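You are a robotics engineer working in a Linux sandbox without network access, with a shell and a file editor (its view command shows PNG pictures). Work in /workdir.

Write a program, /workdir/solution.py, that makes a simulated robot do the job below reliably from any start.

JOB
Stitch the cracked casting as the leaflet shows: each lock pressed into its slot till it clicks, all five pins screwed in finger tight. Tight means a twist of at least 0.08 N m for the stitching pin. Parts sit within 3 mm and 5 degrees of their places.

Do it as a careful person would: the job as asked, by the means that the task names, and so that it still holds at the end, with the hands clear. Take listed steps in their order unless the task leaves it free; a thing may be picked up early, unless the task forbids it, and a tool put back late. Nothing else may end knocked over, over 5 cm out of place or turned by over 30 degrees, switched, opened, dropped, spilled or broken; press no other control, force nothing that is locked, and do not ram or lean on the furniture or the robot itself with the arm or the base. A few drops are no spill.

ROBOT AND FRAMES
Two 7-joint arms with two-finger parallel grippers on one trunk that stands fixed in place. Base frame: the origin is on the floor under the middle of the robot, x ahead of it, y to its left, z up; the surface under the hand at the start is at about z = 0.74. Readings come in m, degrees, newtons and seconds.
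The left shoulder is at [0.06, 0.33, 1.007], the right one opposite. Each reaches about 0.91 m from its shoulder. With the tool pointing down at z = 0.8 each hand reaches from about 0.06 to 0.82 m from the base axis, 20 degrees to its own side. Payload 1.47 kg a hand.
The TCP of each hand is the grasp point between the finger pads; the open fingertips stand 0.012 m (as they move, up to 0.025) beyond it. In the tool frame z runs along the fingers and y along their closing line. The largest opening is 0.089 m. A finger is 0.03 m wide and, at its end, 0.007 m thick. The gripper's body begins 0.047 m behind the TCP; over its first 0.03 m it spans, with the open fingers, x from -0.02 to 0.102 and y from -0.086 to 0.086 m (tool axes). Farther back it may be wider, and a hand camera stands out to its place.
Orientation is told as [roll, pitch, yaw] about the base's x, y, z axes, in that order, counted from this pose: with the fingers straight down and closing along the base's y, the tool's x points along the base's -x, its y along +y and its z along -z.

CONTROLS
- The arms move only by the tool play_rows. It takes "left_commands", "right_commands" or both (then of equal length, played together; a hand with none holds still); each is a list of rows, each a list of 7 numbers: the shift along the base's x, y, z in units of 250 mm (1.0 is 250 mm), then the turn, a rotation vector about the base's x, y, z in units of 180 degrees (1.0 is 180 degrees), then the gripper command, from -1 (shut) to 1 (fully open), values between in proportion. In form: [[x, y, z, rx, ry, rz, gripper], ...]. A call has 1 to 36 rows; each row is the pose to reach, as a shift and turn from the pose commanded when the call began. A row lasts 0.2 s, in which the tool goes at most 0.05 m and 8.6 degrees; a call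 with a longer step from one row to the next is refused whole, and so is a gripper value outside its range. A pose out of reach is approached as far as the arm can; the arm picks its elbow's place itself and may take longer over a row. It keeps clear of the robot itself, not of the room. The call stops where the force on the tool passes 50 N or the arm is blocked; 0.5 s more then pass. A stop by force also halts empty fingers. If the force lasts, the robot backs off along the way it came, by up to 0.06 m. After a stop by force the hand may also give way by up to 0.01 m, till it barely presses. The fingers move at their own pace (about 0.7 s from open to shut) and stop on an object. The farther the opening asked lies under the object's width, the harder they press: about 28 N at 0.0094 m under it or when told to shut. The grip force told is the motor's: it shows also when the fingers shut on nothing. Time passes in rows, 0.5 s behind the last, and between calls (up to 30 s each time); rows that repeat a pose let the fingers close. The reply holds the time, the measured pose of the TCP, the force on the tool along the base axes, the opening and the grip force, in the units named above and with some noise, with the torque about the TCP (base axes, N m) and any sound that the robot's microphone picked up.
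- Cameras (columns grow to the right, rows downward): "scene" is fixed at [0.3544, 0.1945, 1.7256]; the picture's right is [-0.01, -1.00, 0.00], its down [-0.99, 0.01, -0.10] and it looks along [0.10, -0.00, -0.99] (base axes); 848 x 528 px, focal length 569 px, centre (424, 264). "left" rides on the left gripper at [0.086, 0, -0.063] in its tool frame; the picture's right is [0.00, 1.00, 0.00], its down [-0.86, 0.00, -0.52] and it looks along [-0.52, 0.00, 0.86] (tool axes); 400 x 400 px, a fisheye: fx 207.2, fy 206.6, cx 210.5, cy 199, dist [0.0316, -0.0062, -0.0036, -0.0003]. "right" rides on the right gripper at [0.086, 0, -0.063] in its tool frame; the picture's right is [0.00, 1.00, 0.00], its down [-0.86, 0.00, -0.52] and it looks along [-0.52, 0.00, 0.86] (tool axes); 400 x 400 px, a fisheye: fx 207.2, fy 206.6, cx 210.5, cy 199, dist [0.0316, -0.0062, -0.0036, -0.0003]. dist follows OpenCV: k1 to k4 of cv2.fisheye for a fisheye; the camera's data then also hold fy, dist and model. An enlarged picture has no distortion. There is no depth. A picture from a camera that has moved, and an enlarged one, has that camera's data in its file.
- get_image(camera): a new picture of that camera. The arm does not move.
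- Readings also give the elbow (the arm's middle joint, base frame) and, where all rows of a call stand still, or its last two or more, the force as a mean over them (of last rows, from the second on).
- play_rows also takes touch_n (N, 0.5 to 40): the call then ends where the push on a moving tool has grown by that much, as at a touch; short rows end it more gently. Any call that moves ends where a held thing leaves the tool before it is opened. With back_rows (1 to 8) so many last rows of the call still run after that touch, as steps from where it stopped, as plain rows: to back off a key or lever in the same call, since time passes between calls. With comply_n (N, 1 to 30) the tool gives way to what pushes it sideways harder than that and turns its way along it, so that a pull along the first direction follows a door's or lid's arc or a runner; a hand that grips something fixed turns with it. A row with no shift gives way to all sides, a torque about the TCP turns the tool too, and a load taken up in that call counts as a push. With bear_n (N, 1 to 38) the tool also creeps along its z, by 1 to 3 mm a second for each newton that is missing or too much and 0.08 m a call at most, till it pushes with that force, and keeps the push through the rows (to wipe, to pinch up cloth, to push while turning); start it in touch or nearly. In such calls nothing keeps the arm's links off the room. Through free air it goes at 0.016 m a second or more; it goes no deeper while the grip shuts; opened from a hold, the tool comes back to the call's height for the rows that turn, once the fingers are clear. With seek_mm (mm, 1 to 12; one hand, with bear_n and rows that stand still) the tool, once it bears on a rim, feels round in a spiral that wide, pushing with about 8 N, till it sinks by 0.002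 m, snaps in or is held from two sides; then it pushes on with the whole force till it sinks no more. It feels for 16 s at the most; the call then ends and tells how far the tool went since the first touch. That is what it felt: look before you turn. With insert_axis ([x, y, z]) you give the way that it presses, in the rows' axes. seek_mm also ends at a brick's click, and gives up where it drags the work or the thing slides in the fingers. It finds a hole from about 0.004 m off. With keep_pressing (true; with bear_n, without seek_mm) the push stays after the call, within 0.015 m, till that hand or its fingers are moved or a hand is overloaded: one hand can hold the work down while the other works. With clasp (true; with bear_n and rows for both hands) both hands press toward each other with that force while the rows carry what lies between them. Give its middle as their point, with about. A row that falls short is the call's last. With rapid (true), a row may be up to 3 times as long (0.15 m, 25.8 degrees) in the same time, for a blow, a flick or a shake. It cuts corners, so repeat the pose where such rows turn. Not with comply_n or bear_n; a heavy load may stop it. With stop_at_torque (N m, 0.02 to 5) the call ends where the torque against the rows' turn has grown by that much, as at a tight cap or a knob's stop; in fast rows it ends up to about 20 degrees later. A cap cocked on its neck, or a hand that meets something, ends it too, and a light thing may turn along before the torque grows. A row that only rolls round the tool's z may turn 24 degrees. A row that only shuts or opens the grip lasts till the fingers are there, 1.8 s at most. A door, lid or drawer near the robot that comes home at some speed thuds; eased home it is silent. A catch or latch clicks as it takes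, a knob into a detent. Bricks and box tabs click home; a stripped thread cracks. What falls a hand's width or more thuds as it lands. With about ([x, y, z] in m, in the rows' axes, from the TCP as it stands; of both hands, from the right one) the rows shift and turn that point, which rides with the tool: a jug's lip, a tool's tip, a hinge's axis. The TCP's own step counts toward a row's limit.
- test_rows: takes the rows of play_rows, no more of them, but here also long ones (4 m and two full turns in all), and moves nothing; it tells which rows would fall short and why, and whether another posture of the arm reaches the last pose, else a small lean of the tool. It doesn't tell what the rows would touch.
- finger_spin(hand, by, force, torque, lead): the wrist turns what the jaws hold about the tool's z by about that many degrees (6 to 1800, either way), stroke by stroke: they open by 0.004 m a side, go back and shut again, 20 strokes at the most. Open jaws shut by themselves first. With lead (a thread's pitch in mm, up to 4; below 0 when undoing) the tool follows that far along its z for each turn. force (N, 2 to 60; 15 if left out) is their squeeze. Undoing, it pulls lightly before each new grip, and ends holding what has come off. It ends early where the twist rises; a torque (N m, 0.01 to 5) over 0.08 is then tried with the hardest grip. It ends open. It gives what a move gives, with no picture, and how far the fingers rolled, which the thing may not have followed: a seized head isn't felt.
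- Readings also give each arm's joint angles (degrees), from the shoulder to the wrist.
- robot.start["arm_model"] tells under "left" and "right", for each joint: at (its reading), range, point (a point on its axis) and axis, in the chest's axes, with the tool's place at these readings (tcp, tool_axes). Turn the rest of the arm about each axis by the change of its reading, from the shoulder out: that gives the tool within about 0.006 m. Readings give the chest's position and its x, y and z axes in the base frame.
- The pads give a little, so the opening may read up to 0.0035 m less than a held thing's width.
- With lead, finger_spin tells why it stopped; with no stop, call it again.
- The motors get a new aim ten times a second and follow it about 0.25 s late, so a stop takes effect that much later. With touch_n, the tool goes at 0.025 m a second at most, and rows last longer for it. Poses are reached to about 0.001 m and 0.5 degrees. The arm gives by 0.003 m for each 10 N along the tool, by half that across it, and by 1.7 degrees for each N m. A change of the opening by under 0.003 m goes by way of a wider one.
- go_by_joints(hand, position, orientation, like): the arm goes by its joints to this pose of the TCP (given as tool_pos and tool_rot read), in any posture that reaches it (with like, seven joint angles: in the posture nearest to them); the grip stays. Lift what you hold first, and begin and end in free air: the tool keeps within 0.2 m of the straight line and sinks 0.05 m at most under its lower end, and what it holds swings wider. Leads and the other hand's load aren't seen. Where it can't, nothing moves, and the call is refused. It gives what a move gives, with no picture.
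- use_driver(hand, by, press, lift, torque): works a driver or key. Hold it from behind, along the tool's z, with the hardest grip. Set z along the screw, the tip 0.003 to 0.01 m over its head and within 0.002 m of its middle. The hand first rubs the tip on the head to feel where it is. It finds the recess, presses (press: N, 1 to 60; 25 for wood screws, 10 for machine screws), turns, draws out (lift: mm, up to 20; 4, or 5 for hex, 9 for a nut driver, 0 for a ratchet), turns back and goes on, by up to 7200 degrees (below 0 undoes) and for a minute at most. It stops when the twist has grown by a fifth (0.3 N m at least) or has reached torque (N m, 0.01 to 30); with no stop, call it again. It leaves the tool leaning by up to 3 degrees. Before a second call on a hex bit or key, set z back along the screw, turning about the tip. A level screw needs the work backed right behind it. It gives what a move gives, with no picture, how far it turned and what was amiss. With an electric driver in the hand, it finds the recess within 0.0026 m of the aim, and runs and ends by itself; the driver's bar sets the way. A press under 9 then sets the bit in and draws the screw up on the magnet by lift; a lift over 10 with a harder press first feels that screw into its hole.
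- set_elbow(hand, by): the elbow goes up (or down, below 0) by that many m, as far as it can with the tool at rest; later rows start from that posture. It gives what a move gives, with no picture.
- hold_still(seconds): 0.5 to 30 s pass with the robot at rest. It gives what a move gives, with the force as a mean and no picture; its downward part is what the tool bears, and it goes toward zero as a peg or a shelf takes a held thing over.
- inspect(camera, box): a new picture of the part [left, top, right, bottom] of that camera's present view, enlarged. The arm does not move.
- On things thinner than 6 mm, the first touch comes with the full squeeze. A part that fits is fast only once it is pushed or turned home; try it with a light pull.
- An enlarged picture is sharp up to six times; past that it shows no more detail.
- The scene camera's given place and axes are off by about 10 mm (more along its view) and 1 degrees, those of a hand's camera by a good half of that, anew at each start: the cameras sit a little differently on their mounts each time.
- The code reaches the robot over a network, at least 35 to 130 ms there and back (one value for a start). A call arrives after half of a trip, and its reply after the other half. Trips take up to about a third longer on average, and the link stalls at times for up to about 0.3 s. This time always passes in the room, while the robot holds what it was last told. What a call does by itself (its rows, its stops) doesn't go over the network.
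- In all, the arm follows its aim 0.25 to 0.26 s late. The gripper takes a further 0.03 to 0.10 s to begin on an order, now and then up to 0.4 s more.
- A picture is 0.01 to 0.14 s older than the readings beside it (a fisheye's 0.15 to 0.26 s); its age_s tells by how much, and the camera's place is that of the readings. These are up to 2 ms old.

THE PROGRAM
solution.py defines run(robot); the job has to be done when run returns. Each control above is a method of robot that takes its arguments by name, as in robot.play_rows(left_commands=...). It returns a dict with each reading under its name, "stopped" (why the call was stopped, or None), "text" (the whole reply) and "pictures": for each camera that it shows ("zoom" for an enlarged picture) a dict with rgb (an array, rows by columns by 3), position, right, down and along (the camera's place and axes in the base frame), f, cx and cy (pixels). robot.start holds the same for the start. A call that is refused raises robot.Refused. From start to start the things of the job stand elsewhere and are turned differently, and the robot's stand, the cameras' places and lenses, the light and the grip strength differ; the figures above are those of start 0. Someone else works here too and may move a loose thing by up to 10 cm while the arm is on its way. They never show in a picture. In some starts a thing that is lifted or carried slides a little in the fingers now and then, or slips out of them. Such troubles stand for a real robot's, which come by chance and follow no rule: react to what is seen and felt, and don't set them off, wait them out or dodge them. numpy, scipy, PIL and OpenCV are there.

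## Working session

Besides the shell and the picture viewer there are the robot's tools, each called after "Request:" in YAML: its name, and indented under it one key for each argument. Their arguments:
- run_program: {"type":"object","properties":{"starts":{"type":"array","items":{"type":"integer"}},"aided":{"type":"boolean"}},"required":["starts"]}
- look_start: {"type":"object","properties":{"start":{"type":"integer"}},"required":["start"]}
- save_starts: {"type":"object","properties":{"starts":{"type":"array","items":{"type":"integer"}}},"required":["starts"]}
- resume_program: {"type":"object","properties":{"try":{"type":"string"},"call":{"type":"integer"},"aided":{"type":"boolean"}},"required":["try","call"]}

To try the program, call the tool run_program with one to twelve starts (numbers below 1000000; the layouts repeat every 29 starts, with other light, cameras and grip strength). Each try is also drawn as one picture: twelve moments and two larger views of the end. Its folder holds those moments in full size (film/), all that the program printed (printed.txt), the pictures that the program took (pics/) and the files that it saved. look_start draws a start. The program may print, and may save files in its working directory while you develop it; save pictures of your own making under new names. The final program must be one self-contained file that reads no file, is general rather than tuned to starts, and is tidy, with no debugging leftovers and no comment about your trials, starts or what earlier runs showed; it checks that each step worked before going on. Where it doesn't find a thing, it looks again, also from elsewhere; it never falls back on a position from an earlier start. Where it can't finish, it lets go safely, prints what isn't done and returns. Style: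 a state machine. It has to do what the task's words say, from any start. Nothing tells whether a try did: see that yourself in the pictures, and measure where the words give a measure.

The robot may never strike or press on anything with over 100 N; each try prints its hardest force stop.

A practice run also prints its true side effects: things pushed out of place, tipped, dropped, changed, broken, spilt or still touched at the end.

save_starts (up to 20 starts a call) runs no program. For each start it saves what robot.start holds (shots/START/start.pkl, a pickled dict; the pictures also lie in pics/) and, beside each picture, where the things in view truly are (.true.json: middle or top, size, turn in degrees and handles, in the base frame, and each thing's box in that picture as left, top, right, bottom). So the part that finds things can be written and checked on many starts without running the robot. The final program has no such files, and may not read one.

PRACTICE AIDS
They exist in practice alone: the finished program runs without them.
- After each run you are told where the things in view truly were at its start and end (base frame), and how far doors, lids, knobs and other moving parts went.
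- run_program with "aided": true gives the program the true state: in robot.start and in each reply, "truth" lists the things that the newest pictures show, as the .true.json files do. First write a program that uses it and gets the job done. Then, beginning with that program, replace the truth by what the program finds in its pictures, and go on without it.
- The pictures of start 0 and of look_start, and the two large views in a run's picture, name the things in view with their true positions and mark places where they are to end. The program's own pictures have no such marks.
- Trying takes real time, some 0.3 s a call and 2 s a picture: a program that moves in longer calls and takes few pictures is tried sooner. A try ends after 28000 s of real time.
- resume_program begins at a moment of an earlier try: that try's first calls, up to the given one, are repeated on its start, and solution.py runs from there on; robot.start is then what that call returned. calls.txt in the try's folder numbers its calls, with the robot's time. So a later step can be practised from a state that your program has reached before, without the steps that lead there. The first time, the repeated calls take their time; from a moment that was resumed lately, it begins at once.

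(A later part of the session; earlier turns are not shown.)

```bash
cd /workdir; cat src/g_hand.py src/h_plan.py
```

```text
# ---------------------------------------------------------------------------- an arm

class Trouble(Exception):
    """A step did not work."""


def sweep(start, end, yaw_turn=None, step=ROW_SHIFT):
    """Poses, a row apart, on the straight way from start to end; yaw_turn tells which way round."""
    if yaw_turn is None:
        yaw_turn = wrap(tool_yaw(end) - tool_yaw(start))
    tilt = turn_between(start, pose(end[:3, 3], turn([0, 0, -yaw_turn]) @ end[:3, :3]))
    count = math.ceil(max(distance(start, end) / step, np.linalg.norm(tilt + UP * yaw_turn) / ROW_TURN, 1))
    return [pose(start[:3, 3] + share * (end - start)[:3, 3],
                 turn([0, 0, share * yaw_turn]) @ turn(share * tilt) @ start[:3, :3])
            for share in np.arange(1, count + 1) / count]


def lifted(tool, by):
    """The pose drawn back by so much, as steeply as can be in the plane of the finger pads."""
    return shifted(tool, by * unit(UP - tool[2, 1] * tool[:3, 1]))


class Hand:
    """One arm with its gripper and its camera. Moves are counted from the measured pose, so errors do not add up."""

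    def __init__(self, robot, side):
        self.robot, self.side, self.sign = robot, side, 1 if side == "left" else -1
        self.shoulder = np.array(SHOULDER) * [1, self.sign, 1]
        self.ease = pose([0.42, 0.25 * self.sign, 1.0], tool_axes(180))
        self.tool = self.opening = self.roll = self.force = None
        self.read(robot.start)
        self.asked, self.clicks = self.opening, 0
        self.wide_picture = robot.start["pictures"][side]
        self.lens = Lens(self.wide_picture, self.tool)

    def read(self, reply):
        axes = Rotation.from_euler("xyz", reply[self.side + "_tool_rot"], degrees=True).as_matrix()
        self.tool = pose(reply[self.side + "_tool_pos"], axes @ TOOL_DOWN)
        self.opening, self.force = reply[self.side + "_grip_width"], np.array(reply[self.side + "_wrist_force"])
        self.roll = self.sign * reply[self.side + "_joint angles"][6]  # grows with the tool's yaw

    def call(self, control, **arguments):
        try:
            reply = getattr(self.robot, control)(**arguments)
        except self.robot.Refused as refusal:
            raise Trouble(f"{control} was refused: {refusal}") from refusal
        if self.side + "_tool_pos" in reply:
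            self.read(reply)
        self.clicks += any(line.startswith("heard") and ("snap" in line or "click" in line)
                           for line in reply["text"].splitlines())
        return reply

    # What the arm can do

    def spare(self, tool):
        """How much farther the arm could stretch at this pose."""
        wrist = tool[:3, 3] - WRIST_BACK * tool[:3, 2] - self.shoulder
        along = wrist @ tool[:3, 2]
        return ARM_LENGTH - math.hypot(along, math.sqrt(max(wrist @ wrist - along ** 2, 0)) - WRIST_OFFSET)

    def pulled(self, tool, by):
        """The pose, drawn so far towards the shoulder on the level."""
        return shifted(tool, by * unit((self.shoulder - tool[:3, 3]) * [1, 1, 0]))

    def within_reach(self, tool, spare=0.015):
        for _ in range(4):
            tool = self.pulled(tool, max(spare - self.spare(tool), 0))
        return tool

    def bearing(self, tool):
        """The tool's yaw, counted from the direction in which the arm reaches."""
        return tool_yaw(tool) - heading(tool[:3, 3] - WRIST_BACK * tool[:3, 2] - self.shoulder)

    def roll_at(self, tool):
        """About where the last joint stands at this pose."""
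        return wrap(self.bearing(tool) - 180)

    @property
    def flipped(self):
        """Whether the wrist has turned over, as it may where the tool passes the line of the forearm."""
        return abs(wrap(self.roll - self.roll_at(self.tool))) > 70

    @property
    def at_ease(self):
        return distance(self.tool, self.ease) < 0.01 and not self.flipped

    def yaw_turns(self, goal):
        """The turns of the yaw that lead to a pose and that the last joint may allow, the safest first."""
        short = wrap(tool_yaw(goal) - tool_yaw(self.tool))
        roll = self.roll + short + wrap(self.bearing(goal) - self.bearing(self.tool) - short)
        ways = sorted((abs(roll + extra), short + extra) for extra in (-360, 0, 360))
        return [yaw_turn for end, yaw_turn in ways if end < 205]

    def rows(self, poses):
        rows, last = [], np.zeros(3)
        for tool in poses:
            short = turn_between(self.tool, tool)
            last = min(short, short - 360 * unit(short), key=lambda vector: np.linalg.norm(vector - last))
            rows.append([*((tool - self.tool)[:3, 3] / 0.25).tolist(), *(last / 180).tolist(),
                         float(np.clip(2 * self.asked / OPENING_MAX - 1, -1, 1))])
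        return {self.side + "_commands": rows}

    def can_follow(self, poses):
        few = poses[::-math.ceil(len(poses) / 18)][::-1]
        return "every row is in reach" in self.call("test_rows", **self.rows(few))["text"]

    # Moves

    def follow(self, poses, **options):
        """Play these poses, one a row. Tells why it stopped short, or None."""
        calls = math.ceil(len(poses) / ROWS_MAX)
        for part in np.array_split(np.array(poses), calls):
            reply = self.call("play_rows", **self.rows(part), **options)
            if reply["stopped"] or "out of reach" in reply["text"]:
                return reply["stopped"] or "out of reach"
        return None

    def move(self, goal, step=ROW_SHIFT, **options):
        return self.follow(sweep(self.tool, goal, step=step), **options)

    def shift(self, vector, step=ROW_SHIFT, **options):
        return self.move(shifted(self.tool, vector), step, **options)

    def grip(self, opening):
        self.asked = opening
        self.follow([self.tool])

    def unwind(self):
        """Rise clear of the work, and go by the joints into the arm's plain posture."""
        for height in (0.87, 0.95):
            self.move(self.within_reach(shifted(self.tool, UP * max(height - self.tool[2, 3], 0)), 0.004))
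        self.shift([min(0.48 - self.tool[0, 3], 0), 0, 0])
        if self.tool[2, 3] < 0.9:
            raise Trouble(f"the {self.side} hand cannot rise")
        self.call("go_by_joints", hand=self.side, position=self.ease[:3, 3].tolist(), orientation=[0, 0, 180],
                  like=PLAIN_POSTURE)
        self.steady()

    def relax(self):
        """Take the strain off the arm, which gives like a spring."""
        if np.linalg.norm(self.force) > 4:
            self.shift(self.force * ARM_GIVE)

    def twist(self, start, angle, sink=0.0, **options):
        """Roll the upright tool about its own axis from this pose on, sinking as it goes."""
        count = math.ceil(abs(angle) / ROW_ROLL)
        return self.follow([moved(start, share * np.array([0, 0, -sink, 0, 0, angle]))
                            for share in np.arange(int(start is self.tool), count + 1) / count], **options)

    def settle(self, goal, point, tolerance):
        """Work the tool into a pose till this point (tool axes) is so near its place on the level."""
        for attempt in range(8):
            miss, off = apply(goal, point) - apply(self.tool, point), turn_between(self.tool, goal)
            slack = 1 + 0.12 * attempt
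            if math.hypot(*miss[:2]) < slack * tolerance and abs(miss[2]) < 0.0015 and np.abs(off).max() < 0.5 * slack:
                return
            change = np.r_[(goal - self.tool)[:3, 3], off]
            self.move(moved(self.tool, change * (0.7 if attempt else 1.0)), 0.01)

    # Pictures

    def steady(self):
        for _ in range(4):
            before = self.tool
            self.call("hold_still", seconds=0.5)
            if distance(before, self.tool) < 0.0004:
                return

    def look(self, point=None, radius=0.0):
        """A wide view, or an enlarged one of so much round a point. The arm should be steady."""
        if point is None:
            picture = self.call("get_image", camera=self.side)["pictures"][self.side]
        else:
            wide = View(self.wide_picture, self.lens, self.tool, self.opening)
            size = np.array(self.wide_picture["rgb"].shape[1::-1])
            half = int(np.clip(radius * wide.scale(point), 25, 100))
            column, row = np.clip(wide.project(point), half, size - half).astype(int).tolist()
            box = [column - half, row - half, column + half, row + half]
            picture = self.call("inspect", camera=self.side, box=box)["pictures"]["zoom"]
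        return View(picture, self.lens, self.tool, self.opening)


# ---------------------------------------------------------------------------- planning

Way = namedtuple("Way", "across width line depth cost aside", defaults=[0.0])
Grip = namedtuple("Grip", "cost hand part tool width opening held")
Place = namedtuple("Place", "cost tool seat frame")


@lru_cache(maxsize=None)
def gripper_points(opening_mm):
    """Points on the gripper's skin, with the extra room that each is to be given."""
    fingers, behind = map(np.vstack, gripper_pieces(opening_mm))
    return np.vstack([fingers, behind]), np.r_[np.zeros(len(fingers)), np.full(len(behind), 0.004)]


def gap(points, boxes, extra=0.0):
    """The least distance of these points from the table and the boxes, up to 0.02."""
    extra = np.broadcast_to(extra, len(points))
    least = min(0.02, (points[:, 2] - extra).min() - TABLE)
    for box in boxes:
        low = points[:, 2] < box.top + 0.024
        if low.any():
            least = min(least, (box.distances(points[low]) - extra[low]).min())
    return least


def gripper_gap(tool, opening, boxes):
    points, extra = gripper_points(round(1000 * opening))
    return gap(apply(tool, points), boxes, extra)


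def over_floor(tool, openings, floor):
    """The pose, lifted if need be till the fingers clear a surface at this height at both openings."""
    lowest = min(tool[2] @ [0, 0, fingertip(opening), 1] - np.abs(tool[2, :2]) @ [FINGER_HALF_WIDTH, opening / 2 + 0.007]
                 for opening in openings)
    return shifted(tool, UP * max(floor + 0.0018 - lowest, 0))


def letting_go(grip):
    """The openings before and after a part is let go."""
    return grip.width, min(grip.width + 0.008, OPENING_MAX)


def reach_cost(hand, tool, lift=HOVER):
    """What it costs to work at a pose and to leave it again; infinite if the arm cannot."""
    spare = min(hand.spare(tool), hand.spare(lifted(tool, lift)) + 0.004)
    if spare < 0.008 or tool_lean(tool) > 62:
        return math.inf
    return 150 * max(0.025 - spare, 0) + max(abs(hand.roll_at(tool)) - 135, 0) / 5


def room_cost(tool, openings, boxes):
    """What the lack of room round the gripper costs; infinite if it would touch."""
    if min(gripper_gap(tool, opening, boxes) for opening in openings) < 0.001:
        return math.inf
    return 700 * max(0.0055 - gripper_gap(shifted(tool, UP * 0.004), max(openings), boxes), 0)


def routes(hand, goal):
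    """Ways to a pose: straight, then ever higher and ever closer to the robot."""
    for height, pull in ((0, 0), (0.845, 0), (0.87, 0), (0.91, 0), (0.88, 0.07), (0.93, 0.14), (1.0, 0.2)):
        up, over = [hand.within_reach(shifted(tool, UP * (height - tool[2, 3])), 0.004) if tool[2, 3] < height else tool
                    for tool in (hand.tool, goal)]
        stations = [hand.tool, up, hand.pulled(up, pull), hand.pulled(over, pull), over, goal]
        for yaw_turn in hand.yaw_turns(goal):
            legs = [sweep(start, end, yaw_turn * (i == 2)) for i, (start, end) in enumerate(zip(stations, stations[1:]))
                    if i == 2 or distance(start, end) > 0.0005]
            yield [tool for leg in legs for tool in leg + leg[-1:]][:-1]


def plan_route(hand, goal, opening, boxes, load=None, then=()):
    """A clear way to a pose and on to the poses then, or None. load holds points in tool axes."""
    def room(tool):
        gripper = min(gripper_gap(tool, width, boxes) for width in {opening, round(hand.opening, 3)})
        return gripper if load is None else min(gripper, gap(apply(tool, load), boxes))

    needed, tests = min(0.012, room(hand.tool) - 0.001, room(goal) - 0.001), 0
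    for route in routes(hand, goal):
        between = [shifted(b, (a - b)[:3, 3] / 2) for a, b in zip([hand.tool] + route, route)]
        if tests < 6 and all(hand.spare(tool) > 0 for tool in route) and all(
                room(tool) >= needed for tool in route + between):
            tests += 1
            if hand.can_follow(route + list(then)):
                return route
    return None


def ways_to_grip(part):
    """The directions in which the fingers can close on a part, each with the line along which they meet it.

    depth is how far the fingertips go past that line's middle, which lies aside from the origin along z.
    """
    x, y, z = part.frame[:3, :3].T
    if part.shape is not PIN:
        line = z * LOCK_HEIGHT / 2
        ways = [Way(y, 2 * LOBE_RADIUS, line, 0.001, 0), Way(y, 2 * LOBE_RADIUS, line, -0.003, 2.5),
                Way(z, LOCK_HEIGHT, y * LOBE_RADIUS, 0.002, 1), Way(x, 2 * part.shape.half[0], line, 0.002, 5)]
    elif z[2] > 0.98:
        ways = [Way(turn(z * spin) @ y, HEAD_FLATS, z * HEAD_HALF, 0.0035, 0) for spin in (0, 60, 120)]
    else:
        level = unit(np.cross(UP, z))
        ways = [Way(level, 1.1 * HEAD_FLATS, z * HEAD_HALF, 0.0035, 0), Way(level, 0.0095, z * 0.008, 0.003, 4, -0.021),
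                Way(z, 2 * PIN.half[2], level * 0.004, 0.003, 6, PIN.middle[2])]
    return [way._replace(across=side * way.across) for way in ways if abs(way.across[2]) < 0.6 for side in (1, -1)]


def failure_cost(tool, failed):
    """Poses near those that failed before cost more."""
    return 5 * sum(distance(tool, other) < 0.02 and np.linalg.norm(turn_between(tool, other)) < 15 for other in failed)


def grip_styles(part):
    """Each way to grip with each pitch, bank, offset along the pads and play of the fingers, the plainest first."""
    lean = round(angle_between(part.frame[:3, 2], UP))
    pitches = {0, 12, -12, 24, -24, 35, -35, 45, 55} | ({lean, -lean} if 5 < lean < 50 else set())
    styles = product(ways_to_grip(part), pitches, (0, 10, -10, 20, -20), (0, 0.006, -0.006, 0.011, -0.011), (0.016, 0.008))
    return sorted(((way.cost + abs(pitch) / 12 + abs(bank) / 3 + 150 * abs(offset) + 1.2 * (play < 0.01),
                    way, pitch, bank, offset, play) for way, pitch, bank, offset, play in styles),
                  key=lambda style: style[0])


def make_grip(hand, part, cost, way, pitch, bank, offset, play):
    """The grip of this style; None if it is out of reach or holds too little of the part."""
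    middle = apply(part.frame, UP * way.aside)
    floor = max(part.frame[2, 3] - part.shape.rest_height(part.frame[:3, :3]), TABLE)
    yaw, opening = heading(way.across) - 90, min(way.width + play, OPENING_MAX)
    axes = tool_axes(yaw, pitch, math.degrees(math.asin(way.across[2])) + bank)
    tool = pose(middle - axes @ [offset, 0, fingertip(way.width) - way.depth], axes)
    if hand.spare(tool) < 0:
        return None
    tool = over_floor(tool, (way.width, opening), floor)
    line = apply(inverse(tool), middle + np.linspace(-1, 1, 33)[:, None] * way.line)
    on_pad = (np.abs(line[:, 0]) < FINGER_HALF_WIDTH) & (line[:, 2] < fingertip(way.width))
    overlap = 2 * np.linalg.norm(way.line) * on_pad.mean()
    if overlap < 0.004:
        return None
    cost += (reach_cost(hand, tool) + 500 * max(way.depth + 0.0075 - overlap, 0)
             + abs(hand.roll_at(tool) - hand.roll) / 150 + 2 * distance(tool, hand.tool))
    squared = pose(middle, turn(bank * turn([0, 0, yaw])[:, 0]) @ part.frame[:3, :3]) @ pose(-UP * way.aside)
    return Grip(cost, hand, part, tool, way.width, opening, inverse(tool) @ squared)


def spun(frame, spins):
    """The pose, turned about the vertical by each of these angles."""
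    return [moved(frame, np.array([0, 0, 0, 0, 0, spin])) for spin in spins]


def straightened(shape, held):
    """A part's pose in the tool, set along the tool's axis if it is that within what can be seen."""
    axis = np.sign(held[2, 2]) * UP
    if angle_between(held[:3, 2], axis) > 1.5:
        return held
    axes = turn(np.degrees(np.cross(held[:3, 2], axis))) @ held[:3, :3]
    return pose(apply(held, shape.foot) - axes @ shape.foot, axes)


def ready_to_screw(held):
    """Whether a pin held like this lies on the tool's axis."""
    return angle_between(held[:3, 2], -UP) < 0.5 and math.hypot(*held[:2, 3]) < 0.0018


def seat_places(bench, grip, seats):
    """Tool poses that put the part into one of these seats."""
    shape, hand = grip.part.shape, grip.hand
    for seat in seats:
        spins = range(0, 360, 20) if shape is PIN else (0, 180)
        for frame in spun(seat.frame(bench.casting, seat.depth), spins):
            exact = frame @ inverse(grip.held)
            tool = over_floor(exact, letting_go(grip), bench.casting[2, 3])
            cost = reach_cost(hand, tool, 0.04) + 300 * distance(tool, exact)
            if shape is PIN:
                cost += 10 * (np.linalg.norm(frame[:3, 3] - hand.shoulder) - 0.4)
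                cost += max(60 - hand.roll_at(tool), 0) / 100 if ready_to_screw(grip.held) else 3
            if seat.depth - distance(tool, exact) > 0.0035:
                yield Place(cost + abs(hand.roll_at(tool) - hand.roll_at(grip.tool)) / 150, tool, seat, frame)


def free_spots(bench, lead, boxes):
    """Places on the mat with room all round, which the leading arm reaches with ease."""
    points = apply(bench.mat.frame, grid(0.5, 0.03))
    points = points[bench.mat.spans(points, -0.06)]
    room = np.min([box.distances(points + UP * 0.005) for box in boxes], 0)
    if bench.leaflet is not None:
        room = np.minimum(room, bench.leaflet_box().distances(points + UP * 0.005) - 0.05)
    easy = np.array([lead.spare(pose(point + UP * 0.1, TOOL_DOWN)) > 0.05 for point in points])
    return points[easy & (room >= min(0.06, room[easy].max(initial=0) - 0.01))]


def mat_rests(bench, hand, lead, part):
    """Costs and poses for a part set down on the mat: upright, or lying so that it can be stood up from there."""
    shape, lay, boxes, rests = part.shape, part.frame[:3, :3], bench.obstacles([part]), []
    spots = sorted(free_spots(bench, lead, boxes),
                   key=lambda spot: np.linalg.norm(spot - part.middle) + np.linalg.norm(spot - hand.shoulder))
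    for spot in spots[:16:2]:
        rests += [(10, frame) for frame in spun(pose(spot + UP * shape.rest_height(np.eye(3))), range(0, 360, 30))]
        for frame in spun(pose(spot + UP * shape.rest_height(lay), lay), range(0, 360, 30) if lay[2, 2] < 0.9 else ()):
            axes = tool_axes(heading(frame[:3, 2]), 55)
            righting = over_floor(pose(spot - 0.016 * axes[:, 2], axes), [OPENING_MAX], TABLE + 0.004)
            rests.append((32 + angle_between(frame[:3, 2], -spot * [1, 1, 0]) / 20
                          + min(reach_cost(lead, righting) + room_cost(righting, [OPENING_MAX], boxes), 15), frame))
    return rests


def mat_places(grip, rests):
    """Tool poses that set the part down in one of these poses."""
    shape, hand = grip.part.shape, grip.hand
    for cost, frame in rests:
        exact = frame @ inverse(grip.held)
        tool = over_floor(exact, letting_go(grip), TABLE)
        if distance(tool, exact) < (0.001 if shape is PIN else 0.012):
            yield Place(cost + 3 * (shape is PIN) + reach_cost(hand, tool) + 300 * distance(tool, exact)
                        + abs(hand.roll_at(tool) - hand.roll_at(grip.tool)) / 150, tool, None, frame)


def best_place(places, grip, boxes, failed=()):
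    best = None
    for place in sorted(places, key=lambda place: place.cost):
        if place.cost >= (math.inf if best is None else best.cost):
            break
        cost = place.cost + room_cost(place.tool, letting_go(grip), boxes) + failure_cost(place.tool, failed)
        if cost < (math.inf if best is None else best.cost):
            best = place._replace(cost=cost)
    return best


def plan_place(bench, grip, seats, rests, failed=()):
    """Where a part in this grip is best put: into a seat if that can be done, else on the mat."""
    boxes = bench.obstacles([grip.part])
    place = best_place(seat_places(bench, grip, seats), grip, boxes, failed)
    if place is None or place.cost > 14:
        place = best_place([*mat_places(grip, rests), *filter(None, [place])], grip, boxes, failed)
    return place


def plan_grip(bench, hand, part, seats, rests, failed, bound=math.inf):
    """The cheapest grip on a part, counting where it can be put; None if all cost more than bound."""
    boxes, best, onward = bench.obstacles([part]), None, {}
    for style in grip_styles(part):
        if style[0] >= bound:
            break
        grip = make_grip(hand, part, *style)
        if grip is None:
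            continue
        kind = (grip.width, *grip.held[:3, 2].round(1), *grip.held[:3, 3].round(3))
        if grip.cost + onward.get(kind, 0) >= bound:
            continue
        cost = grip.cost + room_cost(grip.tool, (grip.width, grip.opening), boxes) + failure_cost(grip.tool, failed)
        if cost < bound:
            if kind not in onward:
                place = plan_place(bench, grip, seats, rests)
                onward[kind] = math.inf if place is None else place.cost
            if cost + onward[kind] < bound:
                bound = cost + onward[kind]
                best = grip._replace(cost=bound)
    return best


def plan_upright(bench, hand, seat, yaws, height, opening, roll=None):
    """The best pose, of these yaws, with the tool upright over a seat and its fingertips at this height."""
    position = apply(bench.casting, [seat.x, seat.y, 0]) * [1, 1, 0] + UP * (height + fingertip(opening))
    boxes, roll = bench.obstacles([seat]), hand.roll if roll is None else roll
    tools = [pose(position, tool_axes(yaw)) for yaw in yaws]
    costs = [reach_cost(hand, tool, 0.04) + room_cost(tool, [opening], boxes) + abs(hand.roll_at(tool) - roll) / 60
             for tool in tools]
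    return tools[np.argmin(costs)] if min(costs) < math.inf else None
```

```bash
cd /workdir; cat src/i_job.py
```

```text
# ---------------------------------------------------------------------------- the job

class State(Enum):
    MAKE_ROOM = auto()
    FIND_CASTING = auto()
    CALIBRATE = auto()
    SEARCH = auto()
    CHOOSE = auto()
    EXAMINE = auto()
    PICK = auto()
    CARRY = auto()
    ALIGN = auto()
    INSERT = auto()
    SET_DOWN = auto()
    PRESS = auto()
    REGRIP = auto()
    SCREW = auto()
    VERIFY = auto()
    RECOVER = auto()
    LEAVE = auto()
    END = auto()


class Job:
    """The state machine. Each state is the method of its name, which returns the next state."""

    def __init__(self, robot):
        self.hands = [Hand(robot, "left"), Hand(robot, "right")]
        self.hand = self.lead = self.hands[0]  # the one at work, and the one nearer to the casting
        self.bench = Bench()
        self.grip = self.place = self.seat = None  # the part in work, where it goes, and the seat in work
        self.holding = self.casting_seen = False
        self.lost_at = None  # where a part was last known to be before it went astray
        self.failed, self.tries, self.confirmed = [], Counter(), set()

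    def run(self):
        state = State.MAKE_ROOM
        while state is not State.END:
            try:
                state = getattr(self, state.name.lower())()
            except (Trouble, ArithmeticError, ValueError, cv2.error) as trouble:
                print(f"{state.name}: {trouble}")
                self.tries["troubles"] += 1
                if state is State.LEAVE:
                    state = State.END
                else:
                    state = State.RECOVER if self.tries["troubles"] < TROUBLES_MAX else State.LEAVE
        left = [seat.name for seat in SEATS if seat not in self.bench.done]
        print("Not done: " + ", ".join(left) if left else "All six locks are pressed in and all five pins are tight.")

    # Moves that several states make

    def count(self, what):
        self.tries[what] += 1
        return self.tries[what]

    def check_hold(self):
        if self.holding and self.hand.opening < 0.55 * min(self.grip.width, HEAD_FLATS):
            self.holding, self.lost_at = False, self.hand.tool[:3, 3]
            raise Trouble(f"the {self.grip.part.shape.name} has slipped out")

    def travel(self, goal, opening=None, then=()):
        """Go to a pose through free air. Empty fingers take this opening, if one is given."""
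        hand = self.hand
        load = apply(self.grip.held, self.grip.part.shape.skin) if self.holding else None
        stay = self.holding or opening is None
        needs = (goal, round(hand.opening if stay else opening, 3), self.bench.obstacles(), load, then)
        route = None if hand.flipped and tool_lean(goal) < 20 else plan_route(hand, *needs)
        if route is None and not hand.at_ease:
            hand.unwind()
            self.check_hold()
            route = plan_route(hand, *needs)
        if route is None:
            raise Trouble(f"the {hand.side} hand has no clear way to {goal[:3, 3].round(3)}")
        hand.asked = hand.asked if stay else opening
        stopped = hand.follow(route)
        self.check_hold()
        if distance(hand.tool, goal) > 0.015 or np.linalg.norm(turn_between(hand.tool, goal)) > 6:
            raise Trouble(f"the {hand.side} hand did not arrive ({stopped})")

    def withdraw(self, height):
        self.hand.move(self.hand.within_reach(lifted(self.hand.tool, height), 0.002), 0.02)
        self.check_hold()

    def let_go(self):
        if self.hand.asked < self.hand.opening - 0.002:
            self.hand.grip(min(self.hand.opening + 0.01, OPENING_MAX))
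        self.holding = False

    def close_on(self, tool, width, name):
        """Come down on a pose with open fingers, and shut them on something of this width."""
        hand = self.hand
        above = lifted(tool, max((hand.tool - tool)[2, 3] - 0.004, 0.0))
        stopped = hand.follow(sweep(hand.tool, above, step=0.005) + sweep(above, tool, step=0.005), touch_n=6)
        if stopped and distance(hand.tool, tool) > 0.0025:
            raise Trouble(f"the fingers met something on their way to the {name}")
        if not stopped:
            hand.settle(tool, np.zeros(3), 0.0009)
        hand.grip(0.0)
        if not width - 0.004 < hand.opening < width + 0.0035:
            raise Trouble(f"the fingers shut to {1000 * hand.opening:.0f} mm, not on the {name}")

    def park(self):
        self.travel(pose([0.33, 0.5 * self.hand.sign, 1.05], tool_axes(-90 * self.hand.sign)))

    def take_hand(self, hand):
        if hand is not self.hand and not self.holding:
            self.park()
            self.hand = hand

    def overview(self, spot, side, height=0.25):
        """A wide view from over a spot, with the camera on the gripper's left (1) or right (-1)."""
        hand = self.hand
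        tool = hand.within_reach(pose([spot[0], spot[1] - 0.075 * side, TABLE + height], tool_axes(-90 * side, 10)))
        for _ in range(10):
            if gripper_gap(tool, OPENING_MAX, self.bench.obstacles()) < 0.02:
                tool = hand.pulled(tool, 0.02)
        self.travel(tool, OPENING_MAX)
        hand.steady()
        return hand.look()

    def open_seats(self):
        """The empty seats of the leaflet's present step."""
        shape = next(seat.shape for seat in SEATS if seat not in self.bench.done)
        return [seat for seat in SEATS if seat.shape is shape and seat not in self.bench.filled]

    def plan_fetch(self, hand, part, bound=math.inf):
        rests = mat_rests(self.bench, hand, self.lead, part)
        return plan_grip(self.bench, hand, part, self.open_seats(), rests, self.failed, bound)

    def resume(self):
        """The state in which the work goes on."""
        if not self.casting_seen:
            return State.FIND_CASTING
        if self.holding:
            return State.CARRY if self.count("carry") < 7 else State.SET_DOWN
        return State.SEARCH if self.bench.missing() else State.CHOOSE

    # Finding things

    def make_room(self):
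        self.hand = self.hands[1]
        self.park()
        self.hand = self.lead
        return State.FIND_CASTING

    def find_casting(self):
        bench, top = self.bench, TABLE + CASTING_HEIGHT
        for x, y in ((0.55, 0.22), (0.55, 0.0), (0.55, 0.45), (0.42, 0.15)):
            view = self.overview((x, y * self.hand.sign), self.hand.sign)
            score, casting = match_casting(view, np.array([*view.camera[:2, 3], top]), 0.3, range(0, 360, 6), 0.003)
            if score > 0.45:
                near = self.overview((min(casting[0, 3], 0.62), casting[1, 3] + 0.05 * self.hand.sign), self.hand.sign)
                score, casting = match_casting(near, casting[:3, 3], 0.04, heading(casting[:3, 0]) + np.arange(-5, 6), 0.002)
                if score > 0.5:
                    bench.casting, self.casting_seen = casting, True
                    self.lead = min(self.hands, key=lambda hand: np.linalg.norm(casting[:3, 3] - hand.shoulder))
                    if self.hand.lens.calibrated and bench.track_casting(self.hand.look(casting[:3, 3], 0.12)):
                        return self.resume()
                    balance_colours(self.hand.lens, [view, near], [casting, casting])
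                    bench.map_out(view)
                    bench.map_out(near)
                    return State.CALIBRATE
        self.take_hand(self.hands[self.hand is self.hands[0]])
        raise Trouble("the casting is not to be seen")

    def calibrate(self):
        """Fit the camera's mount to close views of the casting from several sides."""
        hand, bench, views = self.hand, self.bench, []
        extra = 17 * (self.count(("calibrate", hand.side)) - 1)
        for yaw, pitch, along in ((-90, 0, 0.05), (180, 0, 0.06), (180, -15, 0), (180, 20, 0), (180, 0, -0.06), (90, 0, -0.05)):
            target = bench.casting[:3, 3] + [0, along * hand.sign, 0]
            axes = tool_axes(hand.sign * (yaw + extra), pitch)
            tool = hand.within_reach(pose(target - 0.1 * axes[:, 2], axes))
            if gripper_gap(tool, 0.06, bench.obstacles()) > 0.015 and abs(hand.roll_at(tool)) < 150:
                self.travel(tool, 0.06)
                hand.steady()
                views.append(hand.look(target, 0.08))
        known = not hand.lens.calibrated and any(other.lens.calibrated for other in self.hands)
        casting = calibrate(hand.lens, views, bench.casting, 0.0003 if known else 0.012, bench.filled)
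        if casting is None:
            self.casting_seen = known
            raise Trouble(f"the {hand.side} camera's views of the casting do not agree")
        bench.casting = bench.casting if known else casting
        return self.resume()

    def fit_for_work(self, hand):
        return hand.lens.calibrated or self.tries["calibrate", hand.side] < 4

    def stations(self):
        """Where to look from, in turn: hand, spot, the camera's side, height, and whether to be thorough."""
        centre, lead, sign = self.bench.casting[:2, 3], self.lead, self.lead.sign
        other = self.hands[lead is self.hands[0]]
        if self.lost_at is not None:
            for side in (self.hand.sign, -self.hand.sign):
                yield self.hand, self.lost_at[:2], side, 0.19, True
        for x, y in ((-0.02, -0.22), (-0.02, 0.02), (-0.02, 0.27)):
            yield lead, centre + [x, y * sign], sign * (1 if y > -0.1 else -1), 0.25, False
        for x, y in ((0.1, 0.3), (-0.14, 0.28), (-0.14, 0.0), (0.06, 0.03), (-0.14, -0.24)):
            yield lead, centre + [x, y * sign], sign * (1 if y > 0.01 else -1), 0.2, True
        for x, y in ((0.1, -0.28), (-0.1, -0.25), (0.0, -0.05)):
            yield other, centre + [x, y * sign], -sign, 0.2, True

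    def scan(self, view, thorough):
        """Look closely at whatever in a wide view may be a part that is missing."""
        bench = self.bench
        bench.forget_vanished(view)
        for colour, size in (("gold", 0.06), ("steel", 0.035)):
            seen = []
            while any(shape.colour == colour for shape in bench.missing()) and len(seen) < 16:
                spots = [spot for spot in bench.spots(view, colour, thorough)
                         if all(np.linalg.norm(spot - other) > 0.006 for other in seen)]
                if not spots:
                    break
                seen.append(spots[0])
                bench.note(colour, self.hand.look(spots[0], size), spots[0], thorough)

    def search(self):
        """Look from one station after another till every part is known. At first, three are needed for the map."""
        bench, first = self.bench, self.count("search") == 1
        for index, (hand, spot, side, height, thorough) in enumerate(self.stations()):
            if not bench.missing() and not (first and index < 3):
                break
            if self.fit_for_work(hand):
                self.take_hand(hand)
                if not hand.lens.calibrated:
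                    return State.CALIBRATE
                try:
                    view = self.overview(spot, side, height)
                except Trouble as trouble:
                    print(f"SEARCH: {trouble}")
                    continue
                if first:
                    bench.map_out(view)
                self.scan(view, thorough)
        self.lost_at = None
        return State.CHOOSE

    def choose(self):
        """Take the leaflet's next step with the hand and the part that make it easiest."""
        bench = self.bench
        if len(bench.done) == len(SEATS):
            return State.LEAVE
        shape = next(seat.shape for seat in SEATS if seat not in bench.done)
        hands = sorted(filter(self.fit_for_work, self.hands), key=lambda hand: hand is not self.hand)
        unfinished = [(hand, seat) for hand in hands for seat in SEATS if seat in bench.filled - bench.done
                      and reach_cost(hand, pose(seat.frame(bench.casting, -0.02)[:3, 3], tool_axes(180))) < 2]
        best = None
        for hand in hands:
            change = 0 if hand is self.hand else 4 if hand.lens.calibrated else 7
            if best is None and any(other is hand for other, _ in unfinished):
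                self.seat = next(seat for other, seat in unfinished if other is hand)
                self.take_hand(hand)
                return State.CALIBRATE if not hand.lens.calibrated else State.REGRIP if shape is PIN else State.PRESS
            for part in bench.loose if self.open_seats() else ():
                if part.shape is shape:
                    grip = self.plan_fetch(hand, part, (math.inf if best is None else best.cost) - change)
                    best = best if grip is None else grip._replace(cost=grip.cost + change)
        if best is None:
            if self.count(("choose", len(bench.done))) > 2:
                return State.LEAVE
            bench.loose = [part for part in bench.loose if part.shape.colour != shape.colour]
            return State.SEARCH
        self.grip = best
        self.take_hand(best.hand)
        return State.EXAMINE if best.hand.lens.calibrated else State.CALIBRATE

    def examine(self):
        """Look at the chosen part from over its grip; from a second place too unless it plainly stands there."""
        hand, bench, part = self.hand, self.bench, self.grip.part
        self.failed.append(self.grip.tool)
        self.travel(lifted(self.grip.tool, HOVER), self.grip.opening, [self.grip.tool])
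        self.failed.pop()
        hand.steady()
        views = [hand.look(part.middle, part.shape.radius + 0.022)]
        found = bench.sight(part.shape.colour, views, part.middle, 0.016, [part])
        if found is None or not found.stands_on_mat or found.support < 0.62:
            across = hand.tool[:3, 1] * np.sign(hand.tool[:3, 1] @ (hand.shoulder - hand.tool[:3, 3]))
            self.travel(hand.within_reach(shifted(hand.tool, 0.05 * across + 0.02 * UP), 0.008))
            hand.steady()
            views.append(hand.look(part.middle, part.shape.radius + 0.03))
            found = bench.sight(part.shape.colour, views, part.middle, 0.026, [part])
        bench.forget(part)
        if found is None or not found.sure:
            bench.doubted.append(part.middle)
            self.lost_at = part.middle
            raise Trouble(f"the {part.shape.name} is not where it was")
        bench.loose.append(found)
        self.grip = self.plan_fetch(hand, found) if found.shape is part.shape else None
        if self.grip is None:
            raise Trouble(f"the {found.shape.name} here is not to be taken now")
        return State.PICK

    # Bringing a part to its seat

    def pick(self):
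        hand, grip, hover = self.hand, self.grip, lifted(self.grip.tool, HOVER)
        self.failed.append(grip.tool)
        if (distance(hand.tool, hover) > 0.012 or np.linalg.norm(turn_between(hand.tool, hover)) > 7
                or abs(hand.opening - grip.opening) > 0.01):
            self.travel(hover, grip.opening, [grip.tool])
        self.bench.forget(grip.part)
        self.lost_at, hand.asked = grip.part.middle, grip.opening
        self.close_on(grip.tool, grip.width, grip.part.shape.name)
        held = shifted(grip.held, (inverse(hand.tool) @ grip.tool @ grip.held - grip.held)[:3, 3] * [1, 0, 1])
        self.grip, self.holding, self.lost_at = grip._replace(held=held), True, None
        self.failed.pop()
        self.tries["carry"] = self.tries["insert"] = self.tries["casting gone"] = 0
        self.withdraw(HOVER)
        return State.CARRY

    def plan_onward(self):
        self.grip = self.grip._replace(tool=self.hand.tool)
        seats = self.open_seats() if self.tries["insert"] < 4 and self.tries["carry"] < 5 else []
        rests = mat_rests(self.bench, self.hand, self.lead, self.grip.part)
        self.place = plan_place(self.bench, self.grip, seats, rests, self.failed)
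        if self.place is None:
            raise Trouble(f"there is nowhere to put the {self.grip.part.shape.name}")

    def carry(self):
        self.count("carry")
        self.plan_onward()
        place = self.place
        self.failed.append(place.tool)
        self.travel(shifted(place.tool, UP * (0.018 + (place.seat.depth if place.seat else 0))), then=[place.tool])
        self.failed.pop()
        return State.ALIGN

    def align(self):
        """See how the part lies in the fingers, and where the seat is, in one picture."""
        hand, bench, shape, before = self.hand, self.bench, self.grip.part.shape, self.place
        hand.steady()
        self.check_hold()
        expected = hand.tool @ self.grip.held
        view = hand.look(apply(expected, shape.middle) - 0.01 * UP, shape.radius + 0.02)
        seen = locate_held(shape, expected, view, suspect=self.tries["insert"] > 0)
        if seen.sure:
            self.grip = self.grip._replace(held=straightened(shape, inverse(view.tool) @ seen.frame))
        if before.seat and not bench.track_casting(view, [(shape, seen.frame)]) and self.count("casting gone") == 1:
            self.casting_seen = False
            raise Trouble("the casting is not where it was")
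        self.plan_onward()
        if self.place.seat is not before.seat or np.linalg.norm(turn_between(hand.tool, self.place.tool)) > 25 or (
                math.hypot(*(self.place.tool - hand.tool)[:2, 3]) > 0.025):
            return State.CARRY if self.tries["carry"] < 7 else State.SET_DOWN
        return State.INSERT if self.place.seat else State.SET_DOWN

    def depth_of_held(self):
        """How far the held part reaches under the casting's top."""
        lowest = apply(self.hand.tool @ self.grip.held, self.grip.part.shape.skin)[:, 2].min()
        return self.bench.casting[2, 3] - lowest

    def insert(self):
        """Lower the part into its seat by feel."""
        hand, bench, shape, seat = self.hand, self.bench, self.grip.part.shape, self.place.seat
        goal, hand.clicks = self.place.tool, 0
        self.count("insert")
        foot = apply(self.grip.held, shape.middle) + shape.half[2] * (-UP @ goal[:3, :3])
        above = shifted(goal, UP * (bench.casting[2, 3] - apply(goal, foot)[2] + 0.003))
        if not hand.move(above, 0.005, touch_n=5):
            hand.settle(above, foot, 0.0005)
            self.check_hold()
            hand.shift(-UP * ((hand.tool - goal)[2, 3] + 0.002 * (shape is PIN)), 0.0009, touch_n=9)
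        self.check_hold()
        if -0.002 < self.depth_of_held() < 0.003 and (shape is not PIN or tool_lean(hand.tool) < 5):
            hand.follow([hand.tool] * 3, bear_n=8, seek_mm=2, insert_axis=[0.0, 0.0, -1.0])
            self.check_hold()
        depth = self.depth_of_held()
        if depth < 0.003:
            print(f"INSERT: the {shape.name} stopped {1000 * depth:.1f} mm deep")
            frame = shifted(hand.tool @ self.grip.held, UP * (depth - np.clip(depth, 0, 0.0005)))
            self.grip = self.grip._replace(held=inverse(hand.tool) @ frame)
            hand.shift(UP * 0.01, 0.005)
            return State.ALIGN
        self.seat, self.holding = seat, False
        bench.filled.add(seat)
        hand.relax()
        if shape is PIN and ready_to_screw(self.grip.held):
            return State.SCREW
        self.let_go()
        self.withdraw(0.04 if shape is PIN else 0.02)
        return State.CHOOSE if shape is PIN else State.PRESS

    def set_down(self):
        """Put the held part on the mat, to take it up again in a better grip."""
        hand, part, place = self.hand, self.grip.part, self.place
        if place is not None and place.seat is None and distance(hand.tool, place.tool) < 0.05:
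            hand.move(shifted(place.tool, 0.006 * UP), 0.005, touch_n=4) or hand.move(
                shifted(place.tool, -0.0015 * UP), 0.001, touch_n=3)
        else:
            hand.shift(UP * (TABLE - hand.tool[2, 3]), 0.004, touch_n=4)
        self.check_hold()
        self.lost_at = apply(hand.tool @ self.grip.held, part.shape.middle)
        self.failed.append(hand.tool)
        self.let_go()
        self.withdraw(HOVER)
        return State.SEARCH if self.count("set down") < 30 else State.LEAVE

    # Making a part fast

    def press(self):
        """Press the lock home with the shut fingertips."""
        hand, bench, seat = self.hand, self.bench, self.seat
        attempt, top = self.count(("press", seat)), bench.casting[2, 3] + LOCK_HEIGHT - SLOT_DEPTH
        yaws = heading(bench.casting[:3, 0]) + np.arange(0, 360, 90 if attempt > 2 else 180)
        above = plan_upright(bench, hand, seat, yaws, top + 0.013, 0.0)
        if above is None:
            raise Trouble(f"{seat.name} cannot be reached")
        if distance(hand.tool, above) < 0.015 and np.linalg.norm(turn_between(hand.tool, above)) < 5:
            hand.asked = 0.0
            hand.follow([above] * 3)
        else:
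            self.travel(above, 0.0)
        stopped = hand.shift(-UP * 0.027, 0.0015, touch_n=min(14 + 6 * attempt, 34))
        height = hand.tool[2, 3] - fingertip(0.0) - top
        if stopped and abs(height) < 0.0015 and (hand.clicks or attempt > 1):
            self.confirmed.add(seat)
        self.withdraw(HOVER)
        return State.VERIFY

    def see_seat(self):
        """The part in the seat in work as the camera shows it now; where there is none, the seat is empty."""
        bench, seat = self.bench, self.seat
        self.hand.steady()
        middle = apply(bench.casting, [seat.x, seat.y, 0.012 if seat.shape is PIN else 0.004])
        view = self.hand.look(middle, seat.shape.radius + 0.02)
        tracked = bench.track_casting(view)
        part = locate_seated(seat, bench.casting, view)
        if part.sure:
            return part
        self.casting_seen = tracked
        if self.count(("unseen", seat)) % 2 == 0:
            bench.filled.discard(seat)
            self.confirmed.discard(seat)
            self.lost_at = middle
        raise Trouble(f"{seat.name} does not show in its seat")

    def regrip(self):
        """Take a pin that stands in its hole by two flats, with the tool on its axis."""
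        hand, bench, seat = self.hand, self.bench, self.seat
        top = seat.frame(bench.casting, seat.depth)[2, 3] + HEAD_HALF
        start = 130 - 60 * (self.tries["unseen", seat] % 3)
        tool = plan_upright(bench, hand, seat, range(0, 360, 15), top - 0.011, 0.03, start)
        if tool is None:
            raise Trouble(f"{seat.name} cannot be reached")
        self.travel(lifted(tool, 0.055), 0.03, [tool])
        pin = self.see_seat()
        top = min(pin.frame[2, 3] + HEAD_HALF, top)
        tool = plan_upright(bench, hand, seat, heading(pin.frame[:3, 0]) + np.arange(0, 360, 60), top - 0.011, 0.03)
        if tool is None:
            raise Trouble(f"{seat.name} cannot be reached")
        self.travel(lifted(tool, 0.025))
        self.close_on(tool, HEAD_FLATS, seat.name)
        return State.SCREW

    def screw(self):
        """Run the pin down in long strokes of the wrist, then tighten it."""
        hand, seat = self.hand, self.seat
        x, y, lowest = seat.frame(self.bench.casting, seat.home_depth)[:3, 3] + UP * (fingertip(HEAD_FLATS) - 0.005)
        height = max(hand.tool[2, 3], lowest)
        if self.count(("screw", seat)) > 5:
            return State.LEAVE
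        for _ in range(11):
            angle = min(hand.roll + ROLL_LIMIT, 300.0)
            sink = min(height - lowest, THREAD_PITCH * angle / 360)
            if hand.twist(hand.tool, -angle, sink, stop_at_torque=0.06):
                break
            height -= sink
            hand.grip(0.024)
            hand.twist(pose([x, y, height], tool_axes(tool_yaw(hand.tool))), 60 * min((ROLL_LIMIT - hand.roll) // 60, 5))
            hand.grip(0.0)
            if hand.opening < 0.6 * HEAD_FLATS:
                break
        hand.grip(0.024)
        reply = hand.call("finger_spin", hand=hand.side, by=360, lead=1000 * THREAD_PITCH, torque=TIGHT_TORQUE)
        if "rose to the torque" in reply["text"]:
            self.confirmed.add(seat)
        hand.grip(0.026)
        self.withdraw(0.055)
        return State.VERIFY

    def verify(self):
        """A part is done when it felt fast and is seen at its depth."""
        seat = self.seat
        rise = self.see_seat().frame[2, 3] - seat.frame(self.bench.casting, seat.home_depth)[2, 3]
        if seat not in self.confirmed or abs(rise) > 0.002:
            raise Trouble(f"{seat.name} is not fast yet, {1000 * rise:.1f} mm over its place")
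        self.bench.done.add(seat)
        return State.CHOOSE

    # When something has gone wrong, and at the end

    def get_clear(self):
        """Let go of what is not carried, and rise from the work."""
        if not self.holding:
            self.let_go()
        if self.hand.tool[2, 3] < TABLE + 0.11:
            self.withdraw(TABLE + 0.12 - self.hand.tool[2, 3])

    def recover(self):
        self.get_clear()
        return self.resume()

    def leave(self):
        if self.holding:
            self.set_down()
        self.get_clear()
        self.park()
        return State.END


def run(robot):
    Job(robot).run()
```

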